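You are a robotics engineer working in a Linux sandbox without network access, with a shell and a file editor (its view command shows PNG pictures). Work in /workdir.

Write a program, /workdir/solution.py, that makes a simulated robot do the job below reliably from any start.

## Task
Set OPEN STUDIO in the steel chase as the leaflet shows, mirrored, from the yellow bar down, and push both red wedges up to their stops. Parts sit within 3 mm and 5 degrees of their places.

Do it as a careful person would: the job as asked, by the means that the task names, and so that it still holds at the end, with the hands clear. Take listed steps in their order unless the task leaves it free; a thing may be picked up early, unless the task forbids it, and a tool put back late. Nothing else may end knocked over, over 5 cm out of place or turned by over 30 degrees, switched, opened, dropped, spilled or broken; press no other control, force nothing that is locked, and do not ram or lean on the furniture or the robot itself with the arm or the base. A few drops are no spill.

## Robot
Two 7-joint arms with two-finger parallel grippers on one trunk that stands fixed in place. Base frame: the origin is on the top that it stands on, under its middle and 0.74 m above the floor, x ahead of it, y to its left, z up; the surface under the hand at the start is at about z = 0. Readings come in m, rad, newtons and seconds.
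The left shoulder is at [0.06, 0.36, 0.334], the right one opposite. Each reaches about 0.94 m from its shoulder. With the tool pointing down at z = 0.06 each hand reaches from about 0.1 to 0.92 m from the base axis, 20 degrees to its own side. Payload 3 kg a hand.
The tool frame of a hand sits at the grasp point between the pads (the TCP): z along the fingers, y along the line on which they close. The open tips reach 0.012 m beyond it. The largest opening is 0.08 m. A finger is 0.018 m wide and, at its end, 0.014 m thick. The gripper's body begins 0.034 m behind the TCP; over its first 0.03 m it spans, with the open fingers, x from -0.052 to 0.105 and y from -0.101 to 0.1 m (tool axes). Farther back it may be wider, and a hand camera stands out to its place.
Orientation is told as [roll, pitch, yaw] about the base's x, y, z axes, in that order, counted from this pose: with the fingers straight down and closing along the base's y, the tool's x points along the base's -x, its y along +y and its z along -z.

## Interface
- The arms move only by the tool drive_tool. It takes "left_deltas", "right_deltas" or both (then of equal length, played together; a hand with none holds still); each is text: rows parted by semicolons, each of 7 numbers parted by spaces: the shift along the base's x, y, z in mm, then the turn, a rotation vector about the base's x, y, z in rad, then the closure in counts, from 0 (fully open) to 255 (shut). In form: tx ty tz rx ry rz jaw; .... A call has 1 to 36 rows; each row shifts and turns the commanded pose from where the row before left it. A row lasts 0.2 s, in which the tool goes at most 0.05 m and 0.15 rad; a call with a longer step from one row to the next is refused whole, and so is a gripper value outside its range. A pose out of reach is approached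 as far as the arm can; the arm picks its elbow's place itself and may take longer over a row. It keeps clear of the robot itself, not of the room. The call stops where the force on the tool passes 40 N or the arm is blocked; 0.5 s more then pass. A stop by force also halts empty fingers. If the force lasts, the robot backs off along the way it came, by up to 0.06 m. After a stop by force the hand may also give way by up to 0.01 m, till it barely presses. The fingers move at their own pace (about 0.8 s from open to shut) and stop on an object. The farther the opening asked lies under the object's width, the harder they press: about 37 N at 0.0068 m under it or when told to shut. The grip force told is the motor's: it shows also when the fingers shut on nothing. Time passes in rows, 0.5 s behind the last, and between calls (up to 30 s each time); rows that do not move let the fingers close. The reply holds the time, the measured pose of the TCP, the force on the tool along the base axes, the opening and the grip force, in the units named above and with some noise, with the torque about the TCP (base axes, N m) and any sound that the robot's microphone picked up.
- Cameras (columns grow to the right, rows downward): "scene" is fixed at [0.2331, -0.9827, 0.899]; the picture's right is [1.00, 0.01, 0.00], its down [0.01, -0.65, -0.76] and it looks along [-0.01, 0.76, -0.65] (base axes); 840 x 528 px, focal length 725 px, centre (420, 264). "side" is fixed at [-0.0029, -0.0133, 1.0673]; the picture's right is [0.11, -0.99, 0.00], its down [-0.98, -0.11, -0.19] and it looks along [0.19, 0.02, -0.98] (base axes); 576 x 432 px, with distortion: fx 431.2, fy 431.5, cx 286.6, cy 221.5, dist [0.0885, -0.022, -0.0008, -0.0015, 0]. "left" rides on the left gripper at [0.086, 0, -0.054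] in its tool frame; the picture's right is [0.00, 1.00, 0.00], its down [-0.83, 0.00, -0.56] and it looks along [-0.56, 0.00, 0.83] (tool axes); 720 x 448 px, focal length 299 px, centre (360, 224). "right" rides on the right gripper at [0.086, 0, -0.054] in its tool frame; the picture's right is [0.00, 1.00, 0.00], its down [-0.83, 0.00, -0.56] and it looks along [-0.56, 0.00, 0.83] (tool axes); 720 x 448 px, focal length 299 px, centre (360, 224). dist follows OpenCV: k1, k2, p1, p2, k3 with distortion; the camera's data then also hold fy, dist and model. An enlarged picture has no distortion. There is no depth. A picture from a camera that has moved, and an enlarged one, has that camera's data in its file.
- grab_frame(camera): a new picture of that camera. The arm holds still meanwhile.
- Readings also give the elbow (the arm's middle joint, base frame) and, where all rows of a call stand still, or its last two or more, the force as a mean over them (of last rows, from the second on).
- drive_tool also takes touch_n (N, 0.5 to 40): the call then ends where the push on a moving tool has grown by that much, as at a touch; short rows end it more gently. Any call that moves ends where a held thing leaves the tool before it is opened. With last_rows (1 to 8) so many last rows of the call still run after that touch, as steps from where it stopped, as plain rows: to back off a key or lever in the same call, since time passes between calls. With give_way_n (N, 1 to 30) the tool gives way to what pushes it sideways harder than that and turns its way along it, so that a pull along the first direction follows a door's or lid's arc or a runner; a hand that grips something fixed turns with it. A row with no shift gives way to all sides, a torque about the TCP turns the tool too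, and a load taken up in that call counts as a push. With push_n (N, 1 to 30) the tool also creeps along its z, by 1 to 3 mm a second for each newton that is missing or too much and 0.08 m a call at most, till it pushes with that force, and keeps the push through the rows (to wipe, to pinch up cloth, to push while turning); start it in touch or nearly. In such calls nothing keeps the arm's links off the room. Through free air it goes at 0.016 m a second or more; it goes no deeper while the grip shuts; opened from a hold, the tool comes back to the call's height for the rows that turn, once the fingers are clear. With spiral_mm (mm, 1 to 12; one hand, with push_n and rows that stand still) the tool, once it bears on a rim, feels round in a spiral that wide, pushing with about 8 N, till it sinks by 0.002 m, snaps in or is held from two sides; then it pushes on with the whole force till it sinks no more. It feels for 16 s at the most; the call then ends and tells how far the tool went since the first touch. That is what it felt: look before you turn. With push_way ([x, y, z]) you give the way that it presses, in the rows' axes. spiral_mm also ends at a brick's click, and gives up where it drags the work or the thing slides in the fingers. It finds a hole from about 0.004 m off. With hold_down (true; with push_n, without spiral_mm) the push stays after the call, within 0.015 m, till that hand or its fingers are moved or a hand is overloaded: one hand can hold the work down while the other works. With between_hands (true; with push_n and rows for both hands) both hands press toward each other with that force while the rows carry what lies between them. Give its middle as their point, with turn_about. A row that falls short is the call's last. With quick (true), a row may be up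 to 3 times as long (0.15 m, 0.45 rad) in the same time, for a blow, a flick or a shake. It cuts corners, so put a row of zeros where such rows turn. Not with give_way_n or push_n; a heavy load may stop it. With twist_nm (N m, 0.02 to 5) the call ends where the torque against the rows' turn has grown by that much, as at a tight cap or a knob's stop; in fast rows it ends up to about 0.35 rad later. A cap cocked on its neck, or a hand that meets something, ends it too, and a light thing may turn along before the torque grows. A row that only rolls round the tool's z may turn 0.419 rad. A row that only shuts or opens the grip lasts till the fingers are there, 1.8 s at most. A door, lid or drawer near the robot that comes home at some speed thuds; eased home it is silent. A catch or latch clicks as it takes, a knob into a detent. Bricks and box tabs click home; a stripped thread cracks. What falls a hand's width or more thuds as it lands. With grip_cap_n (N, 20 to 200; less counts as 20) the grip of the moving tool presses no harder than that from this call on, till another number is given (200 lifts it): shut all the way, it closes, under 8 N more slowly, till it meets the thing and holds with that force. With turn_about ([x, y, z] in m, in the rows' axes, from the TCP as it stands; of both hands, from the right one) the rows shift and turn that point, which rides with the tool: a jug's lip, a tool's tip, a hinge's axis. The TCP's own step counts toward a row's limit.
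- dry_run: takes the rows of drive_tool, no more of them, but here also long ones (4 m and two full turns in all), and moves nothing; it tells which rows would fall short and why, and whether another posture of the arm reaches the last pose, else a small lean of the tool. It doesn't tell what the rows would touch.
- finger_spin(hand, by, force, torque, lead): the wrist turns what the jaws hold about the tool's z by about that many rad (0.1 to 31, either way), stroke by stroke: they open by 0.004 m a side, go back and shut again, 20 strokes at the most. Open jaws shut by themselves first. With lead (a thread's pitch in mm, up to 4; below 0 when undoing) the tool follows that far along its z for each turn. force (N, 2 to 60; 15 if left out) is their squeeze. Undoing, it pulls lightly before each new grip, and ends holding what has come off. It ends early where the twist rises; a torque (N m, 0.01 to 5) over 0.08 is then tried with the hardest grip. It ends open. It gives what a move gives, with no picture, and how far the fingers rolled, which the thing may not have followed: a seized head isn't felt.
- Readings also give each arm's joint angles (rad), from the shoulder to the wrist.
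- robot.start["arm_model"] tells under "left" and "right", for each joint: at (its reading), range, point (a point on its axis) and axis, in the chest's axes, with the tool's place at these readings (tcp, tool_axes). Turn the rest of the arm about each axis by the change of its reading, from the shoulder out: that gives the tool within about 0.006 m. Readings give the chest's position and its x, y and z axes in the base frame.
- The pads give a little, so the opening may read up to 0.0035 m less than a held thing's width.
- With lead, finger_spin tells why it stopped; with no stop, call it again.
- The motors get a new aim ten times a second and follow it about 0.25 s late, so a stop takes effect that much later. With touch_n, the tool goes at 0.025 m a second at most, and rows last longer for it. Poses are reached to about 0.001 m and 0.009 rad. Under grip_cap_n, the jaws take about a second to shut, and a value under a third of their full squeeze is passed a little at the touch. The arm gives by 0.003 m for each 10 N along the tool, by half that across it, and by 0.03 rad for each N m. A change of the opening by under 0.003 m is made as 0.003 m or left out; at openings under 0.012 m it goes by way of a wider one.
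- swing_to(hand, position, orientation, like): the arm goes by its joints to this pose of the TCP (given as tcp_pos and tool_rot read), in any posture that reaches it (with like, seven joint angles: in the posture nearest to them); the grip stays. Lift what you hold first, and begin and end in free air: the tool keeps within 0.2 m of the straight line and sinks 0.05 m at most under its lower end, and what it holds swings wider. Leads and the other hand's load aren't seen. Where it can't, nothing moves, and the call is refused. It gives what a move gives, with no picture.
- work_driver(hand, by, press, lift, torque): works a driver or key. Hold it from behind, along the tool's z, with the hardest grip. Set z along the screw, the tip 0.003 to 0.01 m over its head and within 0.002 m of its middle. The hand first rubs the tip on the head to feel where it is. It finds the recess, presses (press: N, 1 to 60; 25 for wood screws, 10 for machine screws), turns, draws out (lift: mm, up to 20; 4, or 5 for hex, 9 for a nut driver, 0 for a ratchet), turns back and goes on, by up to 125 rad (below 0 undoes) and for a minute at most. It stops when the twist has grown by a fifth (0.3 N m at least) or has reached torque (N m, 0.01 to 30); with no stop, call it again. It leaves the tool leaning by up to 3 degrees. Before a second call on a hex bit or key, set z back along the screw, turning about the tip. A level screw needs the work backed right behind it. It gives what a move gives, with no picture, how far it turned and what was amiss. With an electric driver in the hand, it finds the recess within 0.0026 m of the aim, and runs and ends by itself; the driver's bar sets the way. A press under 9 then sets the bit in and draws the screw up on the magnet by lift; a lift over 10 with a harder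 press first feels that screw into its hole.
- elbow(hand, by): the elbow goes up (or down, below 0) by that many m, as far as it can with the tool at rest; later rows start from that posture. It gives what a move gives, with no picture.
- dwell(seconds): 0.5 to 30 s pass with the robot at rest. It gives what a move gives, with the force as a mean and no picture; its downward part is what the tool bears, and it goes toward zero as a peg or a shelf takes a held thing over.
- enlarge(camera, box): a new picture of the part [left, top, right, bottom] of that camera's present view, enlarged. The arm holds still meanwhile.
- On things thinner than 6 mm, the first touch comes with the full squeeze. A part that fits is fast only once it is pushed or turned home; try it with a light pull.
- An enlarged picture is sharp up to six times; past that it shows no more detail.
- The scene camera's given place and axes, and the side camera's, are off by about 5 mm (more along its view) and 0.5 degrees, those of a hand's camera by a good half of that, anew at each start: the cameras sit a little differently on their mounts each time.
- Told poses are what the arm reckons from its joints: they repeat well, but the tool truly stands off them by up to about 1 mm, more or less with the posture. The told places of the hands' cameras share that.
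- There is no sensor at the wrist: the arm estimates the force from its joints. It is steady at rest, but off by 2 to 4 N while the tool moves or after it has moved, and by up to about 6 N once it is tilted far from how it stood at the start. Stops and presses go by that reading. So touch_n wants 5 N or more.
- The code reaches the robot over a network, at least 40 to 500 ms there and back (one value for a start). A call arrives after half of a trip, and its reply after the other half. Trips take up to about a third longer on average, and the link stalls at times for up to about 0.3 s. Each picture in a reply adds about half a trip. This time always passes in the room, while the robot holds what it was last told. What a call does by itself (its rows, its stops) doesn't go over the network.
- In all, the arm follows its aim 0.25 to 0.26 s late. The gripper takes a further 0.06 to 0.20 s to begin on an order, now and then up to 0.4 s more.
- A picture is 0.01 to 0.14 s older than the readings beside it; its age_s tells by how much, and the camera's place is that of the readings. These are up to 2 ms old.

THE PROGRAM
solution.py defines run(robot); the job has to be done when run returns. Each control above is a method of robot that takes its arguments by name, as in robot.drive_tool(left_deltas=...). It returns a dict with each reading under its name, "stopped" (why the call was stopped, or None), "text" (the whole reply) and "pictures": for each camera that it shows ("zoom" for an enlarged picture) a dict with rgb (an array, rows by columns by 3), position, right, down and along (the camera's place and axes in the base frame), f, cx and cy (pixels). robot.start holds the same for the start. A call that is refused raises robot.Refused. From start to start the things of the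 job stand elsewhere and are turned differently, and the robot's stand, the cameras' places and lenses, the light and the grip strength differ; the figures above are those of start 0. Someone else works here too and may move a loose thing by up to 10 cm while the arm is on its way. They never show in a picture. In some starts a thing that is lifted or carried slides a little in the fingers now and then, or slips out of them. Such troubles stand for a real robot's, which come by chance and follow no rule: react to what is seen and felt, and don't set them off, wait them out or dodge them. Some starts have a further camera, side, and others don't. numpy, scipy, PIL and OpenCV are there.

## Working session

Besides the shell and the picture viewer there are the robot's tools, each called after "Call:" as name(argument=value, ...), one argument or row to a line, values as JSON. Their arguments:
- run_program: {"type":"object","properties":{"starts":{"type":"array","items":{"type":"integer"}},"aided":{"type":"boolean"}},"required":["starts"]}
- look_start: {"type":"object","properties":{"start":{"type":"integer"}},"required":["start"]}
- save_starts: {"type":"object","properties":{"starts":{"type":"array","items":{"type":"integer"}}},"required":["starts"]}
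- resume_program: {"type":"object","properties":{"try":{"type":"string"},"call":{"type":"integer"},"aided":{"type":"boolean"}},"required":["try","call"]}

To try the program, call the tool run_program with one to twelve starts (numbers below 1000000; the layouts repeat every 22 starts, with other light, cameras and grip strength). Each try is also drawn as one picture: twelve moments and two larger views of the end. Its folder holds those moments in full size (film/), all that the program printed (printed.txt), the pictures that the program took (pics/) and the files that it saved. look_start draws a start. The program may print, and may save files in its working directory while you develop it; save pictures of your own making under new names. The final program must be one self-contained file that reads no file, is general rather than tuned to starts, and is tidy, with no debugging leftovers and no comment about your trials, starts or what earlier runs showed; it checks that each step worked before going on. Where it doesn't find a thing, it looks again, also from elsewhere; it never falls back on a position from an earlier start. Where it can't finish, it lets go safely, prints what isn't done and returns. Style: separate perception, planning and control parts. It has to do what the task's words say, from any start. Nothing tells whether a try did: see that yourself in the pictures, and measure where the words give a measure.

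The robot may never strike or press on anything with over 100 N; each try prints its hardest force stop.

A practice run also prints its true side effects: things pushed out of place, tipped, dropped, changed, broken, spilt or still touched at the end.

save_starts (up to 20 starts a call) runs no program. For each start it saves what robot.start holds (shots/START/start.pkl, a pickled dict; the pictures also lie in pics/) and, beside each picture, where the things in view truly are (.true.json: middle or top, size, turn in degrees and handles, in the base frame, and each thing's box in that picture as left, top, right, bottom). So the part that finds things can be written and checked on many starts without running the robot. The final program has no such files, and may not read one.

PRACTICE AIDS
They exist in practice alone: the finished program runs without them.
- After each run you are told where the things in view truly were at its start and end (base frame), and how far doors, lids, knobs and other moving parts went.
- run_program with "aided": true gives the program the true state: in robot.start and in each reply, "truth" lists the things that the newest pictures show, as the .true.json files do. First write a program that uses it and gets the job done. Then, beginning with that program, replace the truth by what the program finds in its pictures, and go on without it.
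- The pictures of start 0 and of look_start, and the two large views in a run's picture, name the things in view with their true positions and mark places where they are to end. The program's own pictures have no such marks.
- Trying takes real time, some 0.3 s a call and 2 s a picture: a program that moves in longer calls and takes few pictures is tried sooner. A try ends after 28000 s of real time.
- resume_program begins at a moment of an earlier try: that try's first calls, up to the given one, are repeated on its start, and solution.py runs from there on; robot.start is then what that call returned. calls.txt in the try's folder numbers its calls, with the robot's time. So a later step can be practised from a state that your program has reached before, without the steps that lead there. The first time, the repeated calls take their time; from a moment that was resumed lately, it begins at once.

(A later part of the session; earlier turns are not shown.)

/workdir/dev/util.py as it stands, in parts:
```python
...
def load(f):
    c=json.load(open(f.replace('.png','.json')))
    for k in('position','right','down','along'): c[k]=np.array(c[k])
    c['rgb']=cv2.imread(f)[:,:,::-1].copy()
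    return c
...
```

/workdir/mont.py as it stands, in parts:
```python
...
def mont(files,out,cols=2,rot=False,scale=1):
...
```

```bash
cd /workdir; cat src/a_geometry.py src/d_kinematics.py; cat dev/mod.py dev/util.py; cat solution.py
```

```text
import itertools
import math
from dataclasses import dataclass, field

import cv2
import numpy as np
from scipy import ndimage
from scipy.optimize import least_squares
from scipy.spatial.transform import Rotation

# =====================================================================================
# Geometry.  Lengths are in metres, angles in radians, poses are 4 x 4 matrices.
# =====================================================================================

MM = 1e-3
DEG = math.pi / 180
X, Y, Z = np.eye(3)


def rot(axis, angle=1.0):
    return Rotation.from_rotvec(np.asarray(axis, float) * angle).as_matrix()


def pose(position=(0, 0, 0), rotation=None):
    result = np.eye(4)
    result[:3, 3] = position
    if rotation is not None:
        result[:3, :3] = rotation
    return result


def turn(axis, angle):
    return pose(rotation=rot(axis, angle))


def inverse(frame):
    back = frame[:3, :3].T
    return pose(-back @ frame[:3, 3], back)


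def apply(frame, points):
    return np.asarray(points, float) @ frame[:3, :3].T + frame[:3, 3]


def shifted(frame, shift):
    return pose(frame[:3, 3] + shift, frame[:3, :3])


def nudged(frame, step):
    """The frame shifted by step[:3] and turned about its own origin by step[3:]."""
    return pose(frame[:3, 3] + step[:3], rot(step[3:]) @ frame[:3, :3])


def difference(start, end):
    """The step that nudges start into end."""
    spin = Rotation.from_matrix(end[:3, :3] @ start[:3, :3].T).as_rotvec()
    return np.concatenate([end[:3, 3] - start[:3, 3], spin])


def apart(start, end):
    """Distance and angle between two poses."""
    step = difference(start, end)
    return np.linalg.norm(step[:3]), np.linalg.norm(step[3:])


def unit(vector):
    return vector / (np.linalg.norm(vector, axis=-1, keepdims=True) + 1e-12)


def turn_between(source, target):
    """The shortest rotation that takes one unit vector to another."""
    axis = np.cross(source, target)
    return rot(unit(axis), math.atan2(np.linalg.norm(axis), source @ target))


def heading(direction):
    return math.atan2(direction[1], direction[0])


def rectangle(x0, x1, y0, y1):
    return np.array([(x0, y0), (x1, y0), (x1, y1), (x0, y1)], float)


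class Prism:
    """An outline (anticlockwise, in x and y) raised from z = low to z = high."""

    def __init__(self, outline, low, high):
        self.outline, self.low, self.high = np.asarray(outline, float), low, high
        count = len(self.outline)
        self.foot = np.column_stack([self.outline, np.full(count, low)])
        self.top = np.column_stack([self.outline, np.full(count, high)])
        self.corners = np.vstack([self.foot, self.top])
        self.sides = np.cross(unit(np.roll(self.foot, -1, 0) - self.foot), Z)
        self.normals = np.vstack([self.sides, Z, -Z])
        self.offsets = np.append((self.sides * self.foot).sum(1), [high, -low])

    def edges(self):
        """Each edge as its two ends and the normals of the two faces that meet in it."""
        for i, side in enumerate(self.sides):
            j = (i + 1) % len(self.sides)
            yield self.top[i], self.top[j], Z, side
            yield self.foot[i], self.foot[j], -Z, side
            yield self.foot[j], self.top[j], side, self.sides[j]

    def distance(self, points):
        """Signed distance of points from a convex prism (never overestimated)."""
        return (points @ self.normals.T - self.offsets).max(-1)

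    def blocks(self, points, eye):
        """Whether a convex prism lies between each point and the eye."""
        rate = (eye - points) @ self.normals.T
        room = self.offsets - points @ self.normals.T - 0.15 * MM
        share = room / np.where(abs(rate) < 1e-12, 1e-12, rate)
        enter = np.where(rate < 0, share, 0).max(1)
        leave = np.where(rate >= 0, share, 1).min(1)
        return enter < leave


def box(x0, x1, y0, y1, z0, z1):
    """A box, given in millimetres."""
    return Prism(rectangle(x0, x1, y0, y1) * MM, z0 * MM, z1 * MM)

# =====================================================================================
# Planning: the arms.  The left arm is the mirror image of the right one.
# =====================================================================================

SHOULDER = np.array([0.06, -0.36, 0.334])
MIRROR = np.diag([1.0, -1.0, 1.0, 1.0])
UPPER_ARM, FOREARM, ELBOW_OFFSET, WRIST_OFFSET, WRIST_TO_TCP = 0.316, 0.384, 0.0825, 0.088, 0.207
JOINT_LOW = np.array([-2.862, -1.728, -2.862, 0.105, -2.862, -0.576, -3.648])
JOINT_HIGH = np.array([2.862, 1.728, 2.862, 3.037, 2.862, 3.124, 2.077])


def spins(axis, angles):
    """A stack of poses turned about one of the three axes."""
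    first, second = (axis + 1) % 3, (axis + 2) % 3
    frames = np.tile(np.eye(4), (len(angles), 1, 1))
    frames[:, first, first] = frames[:, second, second] = np.cos(angles)
    frames[:, second, first] = np.sin(angles)
    frames[:, first, second] = -np.sin(angles)
    return frames


def link_frames(side, joints):
    """For postures (n x 7): the frames of the seven links and of the tool (8 x n x 4 x 4)."""
    q = np.atleast_2d(joints).T
    frames = [pose(SHOULDER) @ spins(2, q[0])]
    frames.append(frames[-1] @ spins(1, q[1]))
    frames.append(frames[-1] @ pose(UPPER_ARM * Z) @ spins(2, q[2]))
    frames.append(frames[-1] @ pose(ELBOW_OFFSET * X) @ spins(1, q[3]))
    frames.append(frames[-1] @ pose(FOREARM * Z - ELBOW_OFFSET * X) @ spins(2, q[4]))
    frames.append(frames[-1] @ spins(1, q[5]))
    frames.append(frames[-1] @ pose(-WRIST_OFFSET * X) @ spins(2, q[6]))
    frames.append(frames[-1] @ pose(WRIST_TO_TCP * Z))
    frames = np.array(frames)
    return MIRROR @ frames @ MIRROR if side == "left" else frames


def postures(side, tool, steps=48):
    """All postures within the joints' ranges that reach a pose, over steps of the last joint."""
    tool = MIRROR @ tool @ MIRROR if side == "left" else tool
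    q7 = np.tile(np.linspace(JOINT_LOW[6], JOINT_HIGH[6], steps), 2)
    link6 = (tool @ pose(-WRIST_TO_TCP * Z)) @ spins(2, -q7) @ pose(WRIST_OFFSET * X)
    reach = np.einsum("nij,ni->nj", link6[:, :3, :3], link6[:, :3, 3] - SHOULDER)
    upper, fore = math.hypot(UPPER_ARM, ELBOW_OFFSET), math.hypot(FOREARM, ELBOW_OFFSET)
    with np.errstate(invalid="ignore"):
        bend = np.arccos(((reach ** 2).sum(1) - upper ** 2 - fore ** 2) / (2 * upper * fore))
        q4 = bend + math.atan2(ELBOW_OFFSET, UPPER_ARM) + math.atan2(ELBOW_OFFSET, FOREARM)
        along = FOREARM + UPPER_ARM * np.cos(q4) + ELBOW_OFFSET * np.sin(q4)
        spread = np.arccos(along / np.hypot(reach[:, 0], reach[:, 2]))
    q6 = np.arctan2(-reach[:, 0], reach[:, 2]) + np.repeat([1, -1], steps) * spread
    q6 = (q6 + 2) % (2 * math.pi) - 2
    across = np.cos(q6) * reach[:, 0] + np.sin(q6) * reach[:, 2]
    q5 = np.arctan2(reach[:, 1], -across)
    link3 = link6 @ spins(1, -q6) @ spins(2, -q5) @ spins(1, -q4)
    found = []
    for sign in (1, -1):
        q1 = np.arctan2(sign * link3[:, 1, 2], sign * link3[:, 0, 2])
        q2 = sign * np.arccos(np.clip(link3[:, 2, 2], -1, 1))
        q3 = np.arctan2(sign * link3[:, 2, 1], -sign * link3[:, 2, 0])
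        found.append(np.column_stack([q1, q2, q3, q4, q5, q6, q7]))
    found = np.vstack(found)
    return found[((found > JOINT_LOW) & (found < JOINT_HIGH)).all(1)]

import glob,os,sys,types
ROOT='/workdir'
def source(upto='z'):
    return '\n'.join(open(f).read() for f in sorted(glob.glob(ROOT+'/src/*.py')) if os.path.basename(f)[0]<=upto)
for f in sorted(glob.glob(ROOT+'/src/*.py')):
    exec(compile(open(f).read(),f,'exec'),globals())
import json,glob,cv2,numpy as np
def load(f):
    c=json.load(open(f.replace('.png','.json')))
    for k in('position','right','down','along'): c[k]=np.array(c[k])
    c['rgb']=cv2.imread(f)[:,:,::-1].copy()
    return c
def ray(c,u,v):
    d=c['along']+c['right']*(u-c['cx'])/c['f']+c['down']*(v-c['cy'])/c['f']; return d
def hit(c,u,v,axis,val):
    d=ray(c,u,v); return c['position']+d*(val-c['position'][axis])/d[axis]
import itertools
import math
from dataclasses import dataclass, field

import cv2
import numpy as np
from scipy import ndimage
from scipy.optimize import least_squares
from scipy.spatial.transform import Rotation

# =====================================================================================
# Geometry.  Lengths are in metres, angles in radians, poses are 4 x 4 matrices.
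# =====================================================================================

MM = 1e-3
DEG = math.pi / 180
X, Y, Z = np.eye(3)


def rot(axis, angle=1.0):
    return Rotation.from_rotvec(np.asarray(axis, float) * angle).as_matrix()


def pose(position=(0, 0, 0), rotation=None):
    result = np.eye(4)
    result[:3, 3] = position
    if rotation is not None:
        result[:3, :3] = rotation
    return result


def turn(axis, angle):
    return pose(rotation=rot(axis, angle))


def inverse(frame):
    back = frame[:3, :3].T
    return pose(-back @ frame[:3, 3], back)


def apply(frame, points):
    return np.asarray(points, float) @ frame[:3, :3].T + frame[:3, 3]


def shifted(frame, shift):
    return pose(frame[:3, 3] + shift, frame[:3, :3])


def nudged(frame, step):
    """The frame shifted by step[:3] and turned about its own origin by step[3:]."""
    return pose(frame[:3, 3] + step[:3], rot(step[3:]) @ frame[:3, :3])


def difference(start, end):
    """The step that nudges start into end."""
    spin = Rotation.from_matrix(end[:3, :3] @ start[:3, :3].T).as_rotvec()
    return np.concatenate([end[:3, 3] - start[:3, 3], spin])


def apart(start, end):
    """Distance and angle between two poses."""
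    step = difference(start, end)
    return np.linalg.norm(step[:3]), np.linalg.norm(step[3:])


def unit(vector):
    return vector / (np.linalg.norm(vector, axis=-1, keepdims=True) + 1e-12)


def turn_between(source, target):
    """The shortest rotation that takes one unit vector to another."""
    axis = np.cross(source, target)
    return rot(unit(axis), math.atan2(np.linalg.norm(axis), source @ target))


def heading(direction):
    return math.atan2(direction[1], direction[0])


def rectangle(x0, x1, y0, y1):
    return np.array([(x0, y0), (x1, y0), (x1, y1), (x0, y1)], float)


class Prism:
    """An outline (anticlockwise, in x and y) raised from z = low to z = high."""

    def __init__(self, outline, low, high):
        self.outline, self.low, self.high = np.asarray(outline, float), low, high
        count = len(self.outline)
        self.foot = np.column_stack([self.outline, np.full(count, low)])
        self.top = np.column_stack([self.outline, np.full(count, high)])
        self.corners = np.vstack([self.foot, self.top])
        self.sides = np.cross(unit(np.roll(self.foot, -1, 0) - self.foot), Z)
        self.normals = np.vstack([self.sides, Z, -Z])
        self.offsets = np.append((self.sides * self.foot).sum(1), [high, -low])

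    def edges(self):
        """Each edge as its two ends and the normals of the two faces that meet in it."""
        for i, side in enumerate(self.sides):
            j = (i + 1) % len(self.sides)
            yield self.top[i], self.top[j], Z, side
            yield self.foot[i], self.foot[j], -Z, side
            yield self.foot[j], self.top[j], side, self.sides[j]

    def distance(self, points):
        """Signed distance of points from a convex prism (never overestimated)."""
        return (points @ self.normals.T - self.offsets).max(-1)

    def blocks(self, points, eye):
        """Whether a convex prism lies between each point and the eye."""
        rate = (eye - points) @ self.normals.T
        room = self.offsets - points @ self.normals.T - 0.15 * MM
        share = room / np.where(abs(rate) < 1e-12, 1e-12, rate)
        enter = np.where(rate < 0, share, 0).max(1)
        leave = np.where(rate >= 0, share, 1).min(1)
        return enter < leave


def box(x0, x1, y0, y1, z0, z1):
    """A box, given in millimetres."""
    return Prism(rectangle(x0, x1, y0, y1) * MM, z0 * MM, z1 * MM)

import time,pickle
LOG=[]
DOWN=np.diag([-1,1,-1.])
def tool(st,s): return pose(st[s+'_tcp_pos'],Rotation.from_euler('xyz',st[s+'_tool_rot']).as_matrix()@DOWN)
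def go(robot,st,targets):
    steps={s:difference(tool(st,s),T) for s,T in targets.items()}
    n=int(max(max(1,np.ceil(np.linalg.norm(d[:3])/0.048),np.ceil(np.linalg.norm(d[3:])/0.145)) for d in steps.values()))
    t=time.time()
    r=robot.drive_tool(**{s+'_deltas':';'.join([' '.join(f'{v:.4f}' for v in list(d[:3]*1000/n)+list(d[3:]/n))+' 0']*n) for s,d in steps.items()})
    bad=[(s,np.round(apart(tool(r,s),T),3)) for s,T in targets.items() if apart(tool(r,s),T)[0]>0.004]
    LOG.append(dict(tag='t',n=n,sim=r['time'],real=time.time()-t,bad=bad,stop=r['stopped']))
    return r
def cam(p,yaw,pitch):
    R=rot(Z,yaw)@rot(Y,pitch)@DOWN
    return pose(np.array(p)-R@[0.086,0,-0.054],R)
def snap(robot,st,s,tag):
    t=time.time()
    r=robot.enlarge(camera=s,box=[111,0,609,310])
    p=r['pictures']['zoom']
    LOG.append(dict(tag=tag,hand=s,pic=p,tool=tool(st,s),real=time.time()-t,q=st[s+'_joint angles']))
    return p
def run(robot):
    st=robot.start
    best=(0,None)
    for k in range(4):
        x,p=((0.42,0.64),(0.29,0.40))[k%2]
        x2,p2=((0.44,0.73),(0.29,0.42))[(k+1)%2]
        st=go(robot,st,{'left':cam([x,0.50-0.13*k,0.46],0,p),'right':cam([x,-0.02-0.13*k,0.46],0,p)})
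        for s in('left','right'):
            c=snap(robot,st,s,'survey')
            im=cv2.GaussianBlur(c['rgb'].astype(np.float32),(0,0),1)+1
            m=(im[...,2]<0.27*im[...,0])&(im[...,1]>0.7*im[...,0])&(im[...,0]>90)
            n,lab,stat,cen=cv2.connectedComponentsWithStats(m.astype(np.uint8))
            for i in range(1,n):
                d=c['along']+c['right']*(cen[i,0]-c['cx'])/c['f']+c['down']*(cen[i,1]-c['cy'])/c['f']
                P=c['position']+d*(0.03-c['position'][2])/d[2]
                if stat[i,4]>best[0] and P[0]<0.48 and stat[i,2]>2.5*stat[i,3]: best=(stat[i,4],P)
    C=best[1]-[0.08,0,0]
    st=go(robot,st,{'left':cam([C[0],C[1]+0.1,0.26],-1.5,0.1),'right':cam([0.33,-0.42,0.36],0,0.2)}); snap(robot,st,'left','chase')
    st=go(robot,st,{'left':cam([C[0],C[1]-0.03,0.26],1.3,0.3)}); snap(robot,st,'left','chase')
    st=go(robot,st,{'left':cam([0.33,0.55,0.36],0,0.2),'right':cam([C[0],C[1]-0.1,0.26],1.5,0.1)}); snap(robot,st,'right','chase')
    st=go(robot,st,{'right':cam([C[0],C[1]+0.03,0.26],-1.3,0.3)}); snap(robot,st,'right','chase')
    pickle.dump(LOG,open('log.pkl','wb'))
    if 0: print([ (l['bad'],l['stop']) for l in LOG if l['tag']=='t' and (l['bad'] or l['stop'])])
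```

View /workdir/start0/pics/000_scene.png

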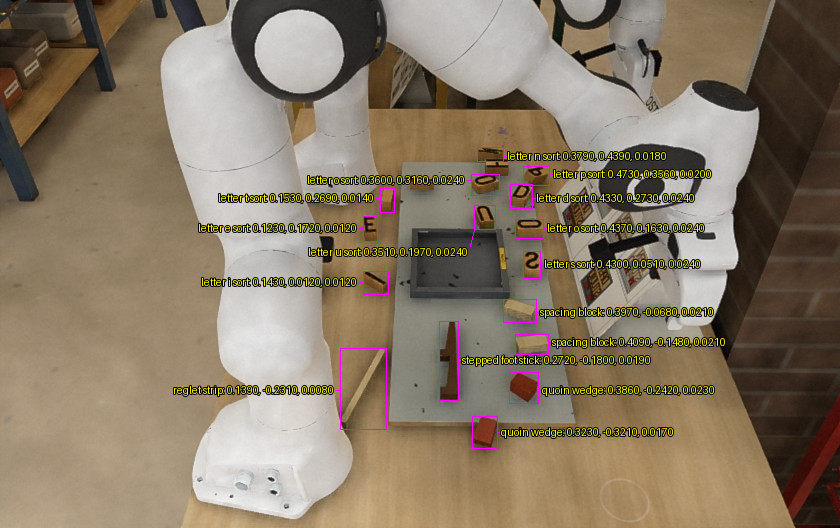

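View /workdir/start0/pics/000_side.png

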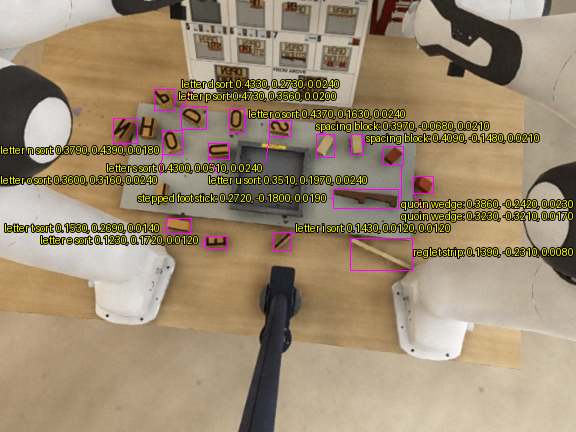

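```bash
cd /workdir; cat dev/calib.py; cat stats.py; cat mont.py; ls runs; ls shots/0 shots/0/pics; cat shots/0/pics/*scene.true.json | head -60
```

```text
import sys,pickle; sys.path.insert(0,'/workdir/dev')
import numpy; numpy.set_printoptions(suppress=True,linewidth=200)
from mod import *
class V:
    def __init__(s,p):
        s.told=pose(p['position'],Rotation.from_matrix(np.column_stack([p['right'],p['down'],p['along']])).as_matrix())
        s.f=p['f']; s.c=np.array([p['cx'],p['cy']])-0.5; s.rgb=p['rgb']
        s.im=np.log(cv2.GaussianBlur(p['rgb'].astype(np.float32),(0,0),0.8)+12)
    def frame(s,m): return s.told@pose(m[:3],rot(m[3:6]))
    def proj(s,P,m):
        c=apply(inverse(s.frame(m)),P); return c[:,:2]/c[:,2:]*s.f+s.c
def segs_fit(views,model,x0,free,prior,radii,verbose=False,draw=None):
    x=np.array(x0,float)
    for rad in radii:
        obs=[]
        for v in views:
            eye=v.frame(x)[:3,3]
            E=model(x)
            for k,(a,b,n1,n2) in enumerate(E):
                if max(n1@(eye-a),n2@(eye-a))<0.004: continue
                t=np.linspace(0.1,0.9,max(3,int(np.linalg.norm(b-a)/0.003)))
                P=a+t[:,None]*(b-a); uv=v.proj(P,x); d=unit(uv[-1]-uv[0]); n=np.array([-d[1],d[0]])
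                if np.linalg.norm(uv[-1]-uv[0])<6: continue
                sc=v.f/np.linalg.norm(P.mean(0)-eye); R=rad*sc+1
                o=np.arange(-R,R,0.25)
                g=uv[:,None,None]+o[None,:,None,None]*n+np.array([-2,-1,0,1,2])[None,None,:,None]*d
                ok=((g>1)&(g<[718,446])).all((1,2,3))
                pr=np.stack([ndimage.map_coordinates(v.im[...,c],[g[...,1],g[...,0]],order=1,mode='nearest') for c in range(3)],-1).mean(2)
                s=np.linalg.norm(pr[:,4:]-pr[:,:-4],axis=-1)*np.exp(-0.5*(o[2:-2]/R)**2)
                i=s.argmax(1); ok&=(i>0)&(i<s.shape[1]-1)&(s.max(1)>0.05)
                if ok.sum(): obs.append((v,k,t[ok],uv[ok]@n+o[2:-2][i[ok]],n,sc))
        def res(y):
            z=x.copy(); z[free]=y; E=model(z)
            r=[(v.proj(E[k][0]+t[:,None]*(E[k][1]-E[k][0]),z)@n-m)/sc/MM for v,k,t,m,n,sc in obs]
            return np.concatenate(r+[(z-x0)[free]*np.array(prior)[free]])
        sol=least_squares(res,x[free],loss='cauchy',f_scale=max(0.25,rad/MM/3),x_scale=0.001,max_nfev=12); x[free]=sol.x
    print('median res mm',np.median(abs(sol.fun)).round(3),len(sol.fun))
    if draw:
        out=[]
        for v in views:
            im=cv2.resize(v.rgb[...,::-1],None,fx=2,fy=2); eye=v.frame(x)[:3,3]
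            for a,b,n1,n2 in model(x):
                if max(n1@(eye-a),n2@(eye-a))<0: continue
                for p in v.proj(a+np.linspace(0,1,25)[:,None]*(b-a),x): cv2.circle(im,tuple(int(round(q*2+.5)) for q in p),1,(0,255,0),-1)
            out.append(im)
        sys.path.insert(0,'/workdir'); from mont import mont; mont(out[:draw],'/workdir/pics/a.png',2,scale=0.55)
    return x
def world(T,edges): return [(apply(T,a),apply(T,b),T[:3,:3]@n1,T[:3,:3]@n2) for a,b,n1,n2 in edges]
if __name__=='__main__':
    L=pickle.load(open('/workdir/runs/007_start0/log.pkl','rb'))
    def chase(x):
        cx,cy,yaw,w,l,t,zt,zf,z0,lw,ll,t2=x[6:]
        T=pose([cx,cy,0],rot(Z,yaw))
        E=list(Prism(rectangle(-l/2-t2,l/2+t2,-w/2-t,w/2+t),z0,zt).edges())
        E=[e for i,e in enumerate(E) if i%3<2]
        for i,(a,b,n1,n2) in enumerate(Prism(rectangle(-l/2,l/2,-w/2,w/2),zf,zt).edges()):
            if i%3==0: E.append((a,b,Z,-n2))
            if i%3==1: E.append((a,b,-n2,-n2))
        E+=[e for i,e in enumerate(Prism(rectangle(l/2+t2/2-ll/2,l/2+t2/2+ll/2,-lw/2,lw/2),0,zt).edges()) if i%3==0]
        return world(T,E)
    x0=np.r_[np.zeros(6),0.291,0.06,0,0.159,0.152,0.012,0.031,0.015,0.012,0.06,0.009,0.012]
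    vs=[V(l['pic']) for l in L if l['tag']=='chase']
    pr=[100]*3+[60]*3+[1]*12
    x=segs_fit(vs,chase,x0,list(range(9)),pr,[0.004,0.003,0.002])
    x=segs_fit(vs,chase,x,list(range(18)),pr,[0.0015,0.001,0.001,0.0007],draw=2)
    print((x*1000).round(2))
    m=x[:6]
    x2=segs_fit([V(l['pic']) for l in L if l['tag']=='after'],chase,x,[6,7,8],pr,[0.004,0.002,0.001]); print((x2*1000).round(2)[6:9])
    def wedge(x):
        cx,cy,yaw,l,a,b,z0,z1=x[6:]
        return world(pose([cx,cy,0],rot(Z,yaw)),Prism([(-l/2,-a/2),(l/2,-a/2),(l/2,-a/2+b),(-l/2,a/2)],z0,z1).edges())
    vs=[V(l['pic']) for l in L if l['tag']=='wedge']
    x=np.r_[m,0.386,-0.242,145*DEG,0.036,0.028,0.0235,0.012,0.034]
    x=segs_fit(vs,wedge,x,list(range(6,14)),pr[:14],[0.003,0.002,0.001,0.0005]); print('wedge',(x[6:]*1000).round(2))
    def stick(x):
        cx,cy,yaw,l,a,b,c,s1,s2,s3,z0,z1,a2,b2=x[6:]
        h=0.0135
        o=[(-l/2,h),(-l/2,h-a),(s1,h-b),(s1,h-c),(s2,h-c),(s2,h-a2),(s3,h-b2),(s3,h-c),(l/2,h-c),(l/2,h)]
        return world(pose([cx,cy,0],rot(Z,yaw)),Prism(o,z0,z1).edges())
    vs=[V(l['pic']) for l in L if l['tag']=='stick']
    x=np.r_[m,0.272,-0.18,-90*DEG,0.157,0.01,0.018,0.027,-0.0145,0,0.064,0.012,0.026,0.01,0.018]
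    x=segs_fit(vs,stick,x,list(range(6,20)),[1]*20,[0.002,0.0015,0.001,0.0005]); print('stick',(x[6:]*1000).round(2))
    def let(x):
        cx,cy,yaw,w,l,z0,z1=x[6:]
        return world(pose([cx,cy,0],rot(Z,yaw)),Prism(rectangle(-w/2,w/2,-l/2,l/2),z0,z1).edges())
    vs=[V(l['pic']) for l in L if l['tag']=='S']
    x=np.r_[m,0.43,0.051,-4*DEG,0.028,0.05,0.012,0.032]
    x=segs_fit(vs,let,x,list(range(6,13)),[1]*13,[0.001,0.0007,0.0005,0.0005]); print('S',(x[6:]*1000).round(2))
    np.save('/workdir/dev/m0.npy',m)
import json,glob,pickle,numpy as np
for s in list(range(24))+[44]:
    d=pickle.load(open(f'shots/{s}/start.pkl','rb'))
    th={}
    for f in glob.glob(f'shots/{s}/pics/*.true.json'):
        for t in json.load(open(f))['things']:
            th[(t['name'],tuple(t['centre']))]=t
    print('== start',s,'n',len(th),list(d['pictures']), 'L',d['left_tcp_pos'],'R',d['right_tcp_pos'])
    for c in d['pictures']:
        if c in('scene','side'): print('   ',c,d['pictures'][c]['position'],d['pictures'][c]['rgb'].shape,d['pictures'][c]['f'])
    print('   ','; '.join(f"{t['name'].replace('letter ','').replace(' sort','')[:7]} {t['centre'][0]:.2f},{t['centre'][1]:.2f},{t['centre'][2]:.3f} t{t['tilt']}" for k,t in sorted(th.items())))
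import sys,cv2,numpy as np
def mont(files,out,cols=2,rot=False,scale=1):
    ims=[cv2.imread(f) if isinstance(f,str) else f for f in files]
    if rot: ims=[i[::-1,::-1] for i in ims]
    if scale!=1: ims=[cv2.resize(i,None,fx=scale,fy=scale,interpolation=cv2.INTER_AREA) for i in ims]
    h=max(i.shape[0] for i in ims); w=max(i.shape[1] for i in ims)
    rows=(len(ims)+cols-1)//cols
    M=np.zeros((rows*h,cols*w,3),np.uint8)
    for k,i in enumerate(ims): M[k//cols*h:k//cols*h+i.shape[0],k%cols*w:k%cols*w+i.shape[1]]=i
    cv2.imwrite(out,M)
if __name__=='__main__':
    mont(sys.argv[5:],sys.argv[1],int(sys.argv[2]),sys.argv[3]=='1',float(sys.argv[4]))
002_start1
004_start0
005_start0
006_start0
007_start0
008_start0
008_start10
008_start13
008_start18
009_start0
009_start1
009_start10
009_start2
009_start3
009_start4
009_start5
009_start6
009_start7
009_start8
009_start9
010_start11
010_start12
010_start13
010_start14
010_start15
010_start16
010_start17
010_start18
010_start19
010_start20
010_start21
shots/0:
pics
start.pkl

shots/0/pics:
000_left.json
000_left.png
000_left.true.json
000_right.json
000_right.png
000_right.true.json
000_scene.json
000_scene.png
000_scene.true.json
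000_side.json
000_side.png
000_side.true.json
{"time_s": 0.0, "things": [{"name": "spacing block", "centre": [0.409, -0.148, 0.021], "size": [0.022, 0.05, 0.017], "yaw": -80.0, "tilt": 0, "foot_top_z": [0.012, 0.029], "box": [515, 334, 548, 354]}, {"name": "letter o sort", "centre": [0.437, 0.163, 0.024], "size": [0.031, 0.05, 0.023], "yaw": 94.0, "tilt": 0, "foot_top_z": [0.012, 0.035], "box": [515, 219, 543, 238]}, {"name": "letter p sort", "centre": [0.473, 0.356, 0.02], "size": [0.026, 0.05, 0.023], "yaw": 129.0, "tilt": 19, "foot_top_z": [0.0, 0.04], "box": [523, 166, 549, 185]}, {"name": "letter e sort", "centre": [0.123, 0.172, 0.012], "size": [0.024, 0.05, 0.023], "yaw": -171.0, "tilt": 0, "foot_top_z": [0.0, 0.023], "box": [363, 216, 377, 241]}, {"name": "letter n sort", "centre": [0.379, 0.439, 0.018], "size": [0.032, 0.05, 0.023], "yaw": -120.0, "tilt": 17, "foot_top_z": [0.0, 0.037], "box": [477, 147, 503, 161]}, {"name": "spacing block", "centre": [0.397, -0.068, 0.021], "size": [0.022, 0.05, 0.017], "yaw": -115.0, "tilt": 0, "foot_top_z": [0.012, 0.029], "box": [503, 299, 536, 322]}, {"name": "letter s sort", "centre": [0.43, 0.051, 0.024], "size": [0.028, 0.05, 0.023], "yaw": -4.0, "tilt": 0, "foot_top_z": [0.012, 0.035], "box": [523, 251, 540, 278]}, {"name": "letter t sort", "centre": [0.153, 0.269, 0.014], "size": [0.027, 0.05, 0.023], "yaw": 157.0, "tilt": 90, "foot_top_z": [0.0, 0.027], "box": [380, 188, 394, 212]}, {"name": "letter u sort", "centre": [0.351, 0.197, 0.024], "size": [0.029, 0.05, 0.023], "yaw": -169.0, "tilt": 0, "foot_top_z": [0.012, 0.035], "box": [474, 205, 495, 229]}, {"name": "letter d sort", "centre": [0.433, 0.273, 0.024], "size": [0.03, 0.05, 0.023], "yaw": 156.0, "tilt": 0, "foot_top_z": [0.012, 0.035], "box": [510, 184, 532,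 208]}, {"name": "letter i sort", "centre": [0.143, 0.012, 0.012], "size": [0.012, 0.05, 0.023], "yaw": 50.0, "tilt": 0, "foot_top_z": [0.0, 0.023], "box": [363, 271, 388, 294]}, {"name": "letter o sort", "centre": [0.36, 0.316, 0.024], "size": [0.031, 0.05, 0.023], "yaw": 115.0, "tilt": 0, "foot_top_z": [0.012, 0.035], "box": [471, 174, 499, 195]}, {"name": "reglet strip", "centre": [0.139, -0.231, 0.008], "size": [0.157, 0.01, 0.016], "yaw": 71.0, "tilt": 0, "foot_top_z": [0.0, 0.016], "box": [340, 348, 386, 429]}, {"name": "stepped foot stick", "centre": [0.272, -0.18, 0.019], "size": [0.157, 0.027, 0.014], "yaw": -90.0, "tilt": 0, "foot_top_z": [0.012, 0.026], "box": [439, 321, 458, 400]}, {"name": "quoin wedge", "centre": [0.386, -0.242, 0.023], "size": [0.036, 0.028, 0.022], "yaw": 145.0, "tilt": 0, "foot_top_z": [0.012, 0.034], "box": [509, 372, 538, 403]}, {"name": "quoin wedge", "centre": [0.323, -0.321, 0.017], "size": [0.036, 0.028, 0.022], "yaw": 72.0, "tilt": 21, "foot_top_z": [0.0, 0.033], "box": [472, 416, 497, 448]}]}
```

```bash
cd /workdir; cat > dev/show_survey.py <<'E'
import sys,pickle,glob; sys.path.insert(0,'/workdir')
from mont import mont
n=int(sys.argv[1])
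L=pickle.load(open(glob.glob(f'/workdir/runs/0{"09" if n<11 else "10"}_start{n}/log.pkl')[0],'rb'))
P=[l for l in L if l['tag'] in('survey','chase')]
P=sorted([l for l in P if l['tag']=='survey'],key=lambda l:-l['pic']['position'][1])+[l for l in P if l['tag']=='chase']
mont([l['pic']['rgb'][::-1,::-1,::-1].copy() if 0 else l['pic']['rgb'][:,:,::-1].copy() for l in P],'/workdir/pics/a.png',3,scale=0.75)
E
python3 dev/show_survey.py 18; python3 stats.py | grep -v -E "scene|side " | cut -c1-520
```

```text
    d 0.43,0.27,0.024 t0; e 0.12,0.17,0.012 t0; i 0.14,0.01,0.012 t0; n 0.38,0.44,0.018 t17; o 0.36,0.32,0.024 t0; o 0.44,0.16,0.024 t0; p 0.47,0.36,0.020 t19; s 0.43,0.05,0.024 t0; t 0.15,0.27,0.014 t90; u 0.35,0.20,0.024 t0; quoin w 0.32,-0.32,0.017 t21; quoin w 0.39,-0.24,0.023 t0; reglet  0.14,-0.23,0.008 t0; spacing 0.40,-0.07,0.021 t0; spacing 0.41,-0.15,0.021 t0; stepped 0.27,-0.18,0.019 t0
    d 0.39,0.36,0.024 t0; e 0.13,0.24,0.012 t0; i 0.15,0.02,0.006 t90; n 0.32,0.49,0.024 t0; o 0.28,0.36,0.024 t0; o 0.35,0.42,0.024 t0; p 0.47,0.43,0.021 t23; s 0.44,0.28,0.024 t0; t 0.23,0.53,0.020 t20; u 0.31,0.30,0.024 t0; quoin w 0.44,-0.19,0.023 t0; quoin w 0.48,-0.13,0.018 t20; reglet  0.13,-0.09,0.008 t0; spacing 0.33,0.03,0.021 t0; spacing 0.43,0.20,0.021 t0; stepped 0.33,-0.19,0.019 t180
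    d 0.44,0.35,0.024 t0; e 0.13,0.15,0.012 t0; i 0.16,0.53,0.012 t0; n 0.49,0.41,0.012 t0; o 0.32,0.51,0.024 t0; o 0.33,0.37,0.024 t0; p 0.41,0.41,0.024 t0; s 0.48,0.08,0.016 t28; t 0.20,0.29,0.024 t0; u 0.48,0.18,0.012 t0; quoin w 0.32,-0.22,0.017 t22; quoin w 0.46,-0.07,0.023 t0; reglet  0.16,-0.11,0.015 t14; spacing 0.29,0.03,0.021 t0; spacing 0.46,-0.00,0.021 t0; stepped 0.27,-0.08,0.019 t0
    d 0.47,-0.02,0.020 t19; e 0.14,0.21,0.012 t0; i 0.21,0.08,0.024 t0; n 0.32,0.24,0.019 t17; o 0.31,0.06,0.024 t0; o 0.40,0.10,0.024 t0; p 0.49,0.16,0.013 t90; s 0.39,-0.00,0.024 t0; t 0.15,0.02,0.012 t0; u 0.31,-0.00,0.024 t0; quoin w 0.34,-0.41,0.023 t0; quoin w 0.36,-0.49,0.023 t0; reglet  0.19,-0.28,0.020 t0; spacing 0.33,-0.34,0.021 t0; spacing 0.45,-0.21,0.021 t0; stepped 0.27,-0.38,0.019 t0
    d 0.48,0.08,0.012 t0; e 0.12,0.24,0.012 t0; i 0.13,-0.11,0.012 t0; n 0.32,0.22,0.024 t0; o 0.30,0.34,0.017 t25; o 0.31,0.16,0.024 t0; p 0.39,0.22,0.024 t0; s 0.45,-0.03,0.024 t0; t 0.15,0.14,0.017 t14; u 0.29,0.09,0.024 t0; quoin w 0.27,-0.40,0.023 t0; quoin w 0.42,-0.36,0.023 t0; reglet  0.12,-0.24,0.015 t5; spacing 0.29,-0.16,0.021 t0; spacing 0.34,-0.24,0.021 t0; stepped 0.30,-0.32,0.019 t0
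    d 0.41,0.24,0.024 t0; e 0.23,0.16,0.024 t0; i 0.15,-0.18,0.012 t0; n 0.32,0.29,0.024 t0; o 0.38,0.16,0.024 t0; o 0.45,0.34,0.024 t0; p 0.48,0.26,0.018 t16; s 0.47,0.15,0.020 t21; t 0.15,0.19,0.012 t0; u 0.43,0.02,0.024 t0; quoin w 0.33,-0.32,0.023 t0; quoin w 0.43,-0.28,0.023 t0; reglet  0.21,-0.23,0.020 t0; spacing 0.34,-0.17,0.021 t0; spacing 0.44,-0.09,0.021 t0; stepped 0.27,-0.23,0.019 t0
    d 0.32,0.19,0.024 t0; e 0.15,0.23,0.012 t0; i 0.15,0.03,0.012 t0; n 0.45,0.38,0.024 t0; o 0.32,0.34,0.024 t0; o 0.40,0.26,0.024 t0; p 0.29,0.41,0.024 t0; s 0.47,0.11,0.019 t20; t 0.16,0.16,0.012 t0; u 0.47,0.18,0.020 t19; quoin w 0.43,-0.33,0.014 t90; quoin w 0.47,-0.22,0.018 t29; reglet  0.13,-0.10,0.008 t0; spacing 0.32,-0.14,0.021 t0; spacing 0.43,-0.08,0.021 t0; stepped 0.27,-0.18,0.019 t0
    d 0.30,0.19,0.024 t0; e 0.12,0.14,0.012 t0; i 0.16,0.25,0.006 t90; n 0.31,0.38,0.024 t0; o 0.31,0.32,0.024 t0; o 0.37,0.24,0.024 t0; p 0.34,0.45,0.013 t90; s 0.46,0.24,0.024 t0; t 0.20,0.43,0.022 t24; u 0.46,0.03,0.024 t0; quoin w 0.32,-0.27,0.023 t0; quoin w 0.46,-0.19,0.023 t0; reglet  0.12,-0.11,0.008 t0; spacing 0.39,-0.17,0.021 t0; spacing 0.41,-0.08,0.021 t0; stepped 0.27,-0.18,0.019 t0
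    d 0.45,0.19,0.024 t0; e 0.13,0.22,0.012 t0; i 0.15,0.11,0.012 t0; n 0.49,0.42,0.016 t90; o 0.29,0.45,0.024 t0; o 0.32,0.37,0.024 t0; p 0.39,0.42,0.024 t0; s 0.41,0.30,0.024 t0; t 0.15,0.50,0.012 t0; u 0.31,0.30,0.024 t0; quoin w 0.39,-0.22,0.018 t21; quoin w 0.40,-0.13,0.023 t0; reglet  0.16,-0.07,0.008 t0; spacing 0.44,0.11,0.021 t0; spacing 0.45,0.06,0.021 t0; stepped 0.27,-0.08,0.019 t0
    d 0.36,0.21,0.024 t0; e 0.13,0.19,0.012 t0; i 0.15,0.01,0.006 t90; n 0.31,0.44,0.019 t15; o 0.31,0.32,0.024 t0; o 0.47,0.05,0.020 t24; p 0.43,0.31,0.024 t0; s 0.47,0.21,0.020 t20; t 0.23,0.25,0.024 t0; u 0.30,-0.12,0.024 t0; quoin w 0.35,-0.23,0.023 t0; quoin w 0.42,-0.31,0.018 t26; reglet  0.16,-0.16,0.008 t0; spacing 0.42,-0.15,0.021 t0; spacing 0.48,-0.06,0.011 t90; stepped 0.28,-0.31,0.016 t19
    d 0.47,0.10,0.012 t0; e 0.14,0.08,0.012 t0; i 0.22,0.14,0.024 t0; n 0.29,0.28,0.024 t0; o 0.31,0.22,0.024 t0; o 0.44,-0.10,0.024 t0; p 0.48,0.27,0.018 t19; s 0.42,0.15,0.024 t0; t 0.15,0.28,0.014 t90; u 0.45,0.00,0.024 t0; quoin w 0.29,-0.41,0.018 t23; quoin w 0.47,-0.33,0.017 t26; reglet  0.12,-0.17,0.008 t0; spacing 0.39,-0.16,0.021 t0; spacing 0.47,-0.20,0.017 t24; stepped 0.27,-0.28,0.019 t0
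    d 0.39,0.39,0.024 t0; e 0.22,0.54,0.018 t18; i 0.18,0.05,0.024 t0; n 0.29,0.49,0.024 t0; o 0.31,0.36,0.024 t0; o 0.31,0.42,0.024 t0; p 0.37,0.54,0.018 t18; s 0.44,0.24,0.024 t0; t 0.23,0.37,0.024 t0; u 0.49,0.31,0.015 t90; quoin w 0.34,-0.11,0.023 t0; quoin w 0.39,-0.23,0.014 t90; reglet  0.17,-0.13,0.019 t9; spacing 0.36,-0.02,0.021 t0; spacing 0.42,0.18,0.021 t0; stepped 0.46,-0.15,0.019 t0
    d 0.40,0.30,0.024 t0; e 0.16,0.23,0.018 t15; i 0.14,0.50,0.012 t0; n 0.39,0.41,0.024 t0; o 0.31,0.42,0.024 t0; o 0.47,0.34,0.020 t23; p 0.46,0.42,0.024 t0; s 0.43,0.07,0.024 t0; t 0.22,0.36,0.024 t0; u 0.44,0.20,0.024 t0; quoin w 0.31,-0.20,0.023 t0; quoin w 0.46,-0.08,0.023 t0; reglet  0.14,-0.02,0.008 t0; spacing 0.36,-0.04,0.021 t0; spacing 0.43,0.13,0.021 t0; stepped 0.45,-0.18,0.019 t0
    d 0.44,0.25,0.024 t0; e 0.13,0.13,0.012 t0; i 0.14,0.01,0.012 t0; n 0.46,0.33,0.024 t0; o 0.31,0.42,0.024 t0; o 0.32,0.25,0.024 t0; p 0.31,0.33,0.024 t0; s 0.43,0.11,0.024 t0; t 0.22,0.24,0.024 t0; u 0.42,-0.03,0.024 t0; quoin w 0.28,-0.22,0.023 t0; quoin w 0.40,-0.22,0.023 t0; reglet  0.16,-0.13,0.018 t8; spacing 0.27,-0.09,0.021 t0; spacing 0.47,-0.15,0.016 t19; stepped 0.31,-0.30,0.019 t0
    d 0.43,-0.12,0.024 t0; e 0.13,0.04,0.012 t0; i 0.21,0.32,0.024 t0; n 0.28,0.34,0.018 t15; o 0.36,0.14,0.024 t0; o 0.38,0.21,0.024 t0; p 0.48,0.23,0.018 t16; s 0.47,-0.01,0.020 t21; t 0.14,0.25,0.012 t0; u 0.43,0.10,0.024 t0; quoin w 0.38,-0.36,0.023 t0; quoin w 0.48,-0.39,0.011 t0; reglet  0.15,-0.17,0.017 t7; spacing 0.36,-0.26,0.021 t0; spacing 0.49,-0.18,0.011 t90; stepped 0.27,-0.37,0.019 t0
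    d 0.45,0.16,0.024 t0; e 0.16,0.14,0.018 t17; i 0.16,0.05,0.012 t78; n 0.38,0.26,0.024 t0; o 0.29,0.23,0.024 t0; o 0.38,0.39,0.018 t15; p 0.48,0.32,0.018 t17; s 0.42,-0.02,0.024 t0; t 0.21,0.34,0.024 t0; u 0.38,0.14,0.024 t0; quoin w 0.33,-0.35,0.023 t0; quoin w 0.42,-0.24,0.023 t0; reglet  0.14,-0.15,0.015 t7; spacing 0.36,-0.21,0.021 t0; spacing 0.45,0.09,0.021 t0; stepped 0.45,-0.34,0.019 t0
    d 0.44,0.37,0.024 t0; e 0.12,0.18,0.012 t0; i 0.18,0.30,0.024 t0; n 0.31,0.48,0.024 t0; o 0.31,0.36,0.024 t0; o 0.35,0.41,0.024 t0; p 0.47,0.45,0.021 t25; s 0.34,0.29,0.024 t0; t 0.14,0.49,0.012 t0; u 0.49,0.07,0.015 t90; quoin w 0.34,-0.18,0.023 t0; quoin w 0.41,-0.17,0.023 t0; reglet  0.19,-0.11,0.020 t0; spacing 0.33,-0.05,0.021 t0; spacing 0.47,0.01,0.017 t22; stepped 0.27,-0.08,0.019 t0
    d 0.45,0.27,0.024 t0; e 0.17,0.26,0.020 t24; i 0.14,0.19,0.012 t0; n 0.37,0.31,0.024 t0; o 0.29,0.43,0.021 t23; o 0.31,0.26,0.024 t0; p 0.48,0.35,0.013 t90; s 0.37,0.19,0.024 t0; t 0.22,0.41,0.024 t0; u 0.47,0.04,0.019 t22; quoin w 0.41,-0.30,0.023 t0; quoin w 0.43,-0.17,0.023 t0; reglet  0.16,-0.16,0.017 t8; spacing 0.34,-0.14,0.021 t0; spacing 0.48,-0.06,0.016 t17; stepped 0.30,-0.28,0.019 t0
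    d 0.47,0.31,0.020 t20; e 0.15,0.21,0.017 t13; i 0.13,0.45,0.012 t0; n 0.29,0.54,0.019 t16; o 0.28,0.30,0.024 t0; o 0.36,0.41,0.024 t0; p 0.47,0.43,0.021 t24; s 0.49,0.18,0.014 t90; t 0.15,0.52,0.014 t90; u 0.43,0.05,0.024 t0; quoin w 0.33,-0.08,0.023 t0; quoin w 0.46,-0.21,0.019 t37; reglet  0.14,-0.12,0.005 t90; spacing 0.30,0.03,0.021 t0; spacing 0.34,0.33,0.021 t0; stepped 0.27,-0.08,0.019 t0
    d 0.45,0.08,0.024 t0; e 0.12,0.05,0.012 t0; i 0.13,-0.09,0.012 t0; n 0.35,0.34,0.017 t28; o 0.31,0.22,0.024 t0; o 0.32,0.13,0.024 t0; p 0.46,0.20,0.024 t0; s 0.40,-0.21,0.024 t0; t 0.19,0.29,0.024 t0; u 0.43,-0.05,0.024 t0; quoin w 0.29,-0.29,0.023 t0; quoin w 0.46,-0.41,0.018 t27; reglet  0.19,-0.17,0.020 t0; spacing 0.44,-0.10,0.021 t0; spacing 0.47,-0.15,0.018 t23; stepped 0.26,-0.40,0.019 t0
    d 0.47,0.20,0.021 t21; e 0.16,0.21,0.019 t16; i 0.14,0.11,0.012 t0; n 0.43,0.41,0.024 t0; o 0.25,0.30,0.024 t0; o 0.36,0.41,0.024 t0; p 0.30,0.54,0.018 t15; s 0.47,0.31,0.021 t21; t 0.12,0.46,0.012 t0; u 0.37,0.30,0.024 t0; quoin w 0.31,-0.21,0.020 t33; quoin w 0.41,-0.18,0.023 t0; reglet  0.16,-0.06,0.017 t7; spacing 0.32,-0.03,0.021 t0; spacing 0.39,-0.06,0.021 t0; stepped 0.27,-0.08,0.019 t0
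    d 0.39,0.32,0.024 t0; e 0.15,0.52,0.017 t15; i 0.13,0.45,0.012 t0; n 0.27,0.50,0.024 t0; o 0.31,0.42,0.024 t0; o 0.49,0.25,0.016 t90; p 0.44,0.43,0.024 t0; s 0.45,0.12,0.024 t0; t 0.14,0.23,0.012 t0; u 0.26,0.29,0.024 t0; quoin w 0.27,-0.07,0.023 t0; quoin w 0.49,-0.16,0.012 t90; reglet  0.14,0.02,0.008 t0; spacing 0.32,-0.01,0.021 t0; spacing 0.45,0.07,0.021 t0; stepped 0.30,-0.19,0.019 t0
    d 0.43,0.27,0.024 t0; e 0.12,0.17,0.012 t0; i 0.14,0.01,0.012 t0; n 0.38,0.44,0.018 t17; o 0.36,0.32,0.024 t0; o 0.44,0.16,0.024 t0; p 0.47,0.36,0.020 t19; s 0.43,0.05,0.024 t0; t 0.15,0.27,0.014 t90; u 0.35,0.20,0.024 t0; quoin w 0.32,-0.32,0.017 t21; quoin w 0.39,-0.24,0.023 t0; reglet  0.14,-0.23,0.008 t0; spacing 0.40,-0.07,0.021 t0; spacing 0.41,-0.15,0.021 t0; stepped 0.27,-0.18,0.019 t0
    d 0.39,0.36,0.024 t0; e 0.13,0.24,0.012 t0; i 0.15,0.02,0.006 t90; n 0.32,0.49,0.024 t0; o 0.28,0.36,0.024 t0; o 0.35,0.42,0.024 t0; p 0.47,0.43,0.021 t23; s 0.44,0.28,0.024 t0; t 0.23,0.53,0.020 t20; u 0.31,0.30,0.024 t0; quoin w 0.44,-0.19,0.023 t0; quoin w 0.48,-0.13,0.018 t20; reglet  0.13,-0.09,0.008 t0; spacing 0.33,0.03,0.021 t0; spacing 0.43,0.20,0.021 t0; stepped 0.33,-0.20,0.019 t180
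    d 0.43,0.27,0.024 t0; e 0.12,0.17,0.012 t0; i 0.14,0.01,0.012 t0; n 0.38,0.44,0.018 t17; o 0.36,0.32,0.024 t0; o 0.44,0.16,0.024 t0; p 0.47,0.36,0.020 t19; s 0.43,0.05,0.024 t0; t 0.15,0.27,0.014 t90; u 0.35,0.20,0.024 t0; quoin w 0.32,-0.32,0.017 t21; quoin w 0.39,-0.24,0.023 t0; reglet  0.14,-0.23,0.008 t0; spacing 0.40,-0.07,0.021 t0; spacing 0.41,-0.15,0.021 t0; stepped 0.27,-0.18,0.019 t0
```

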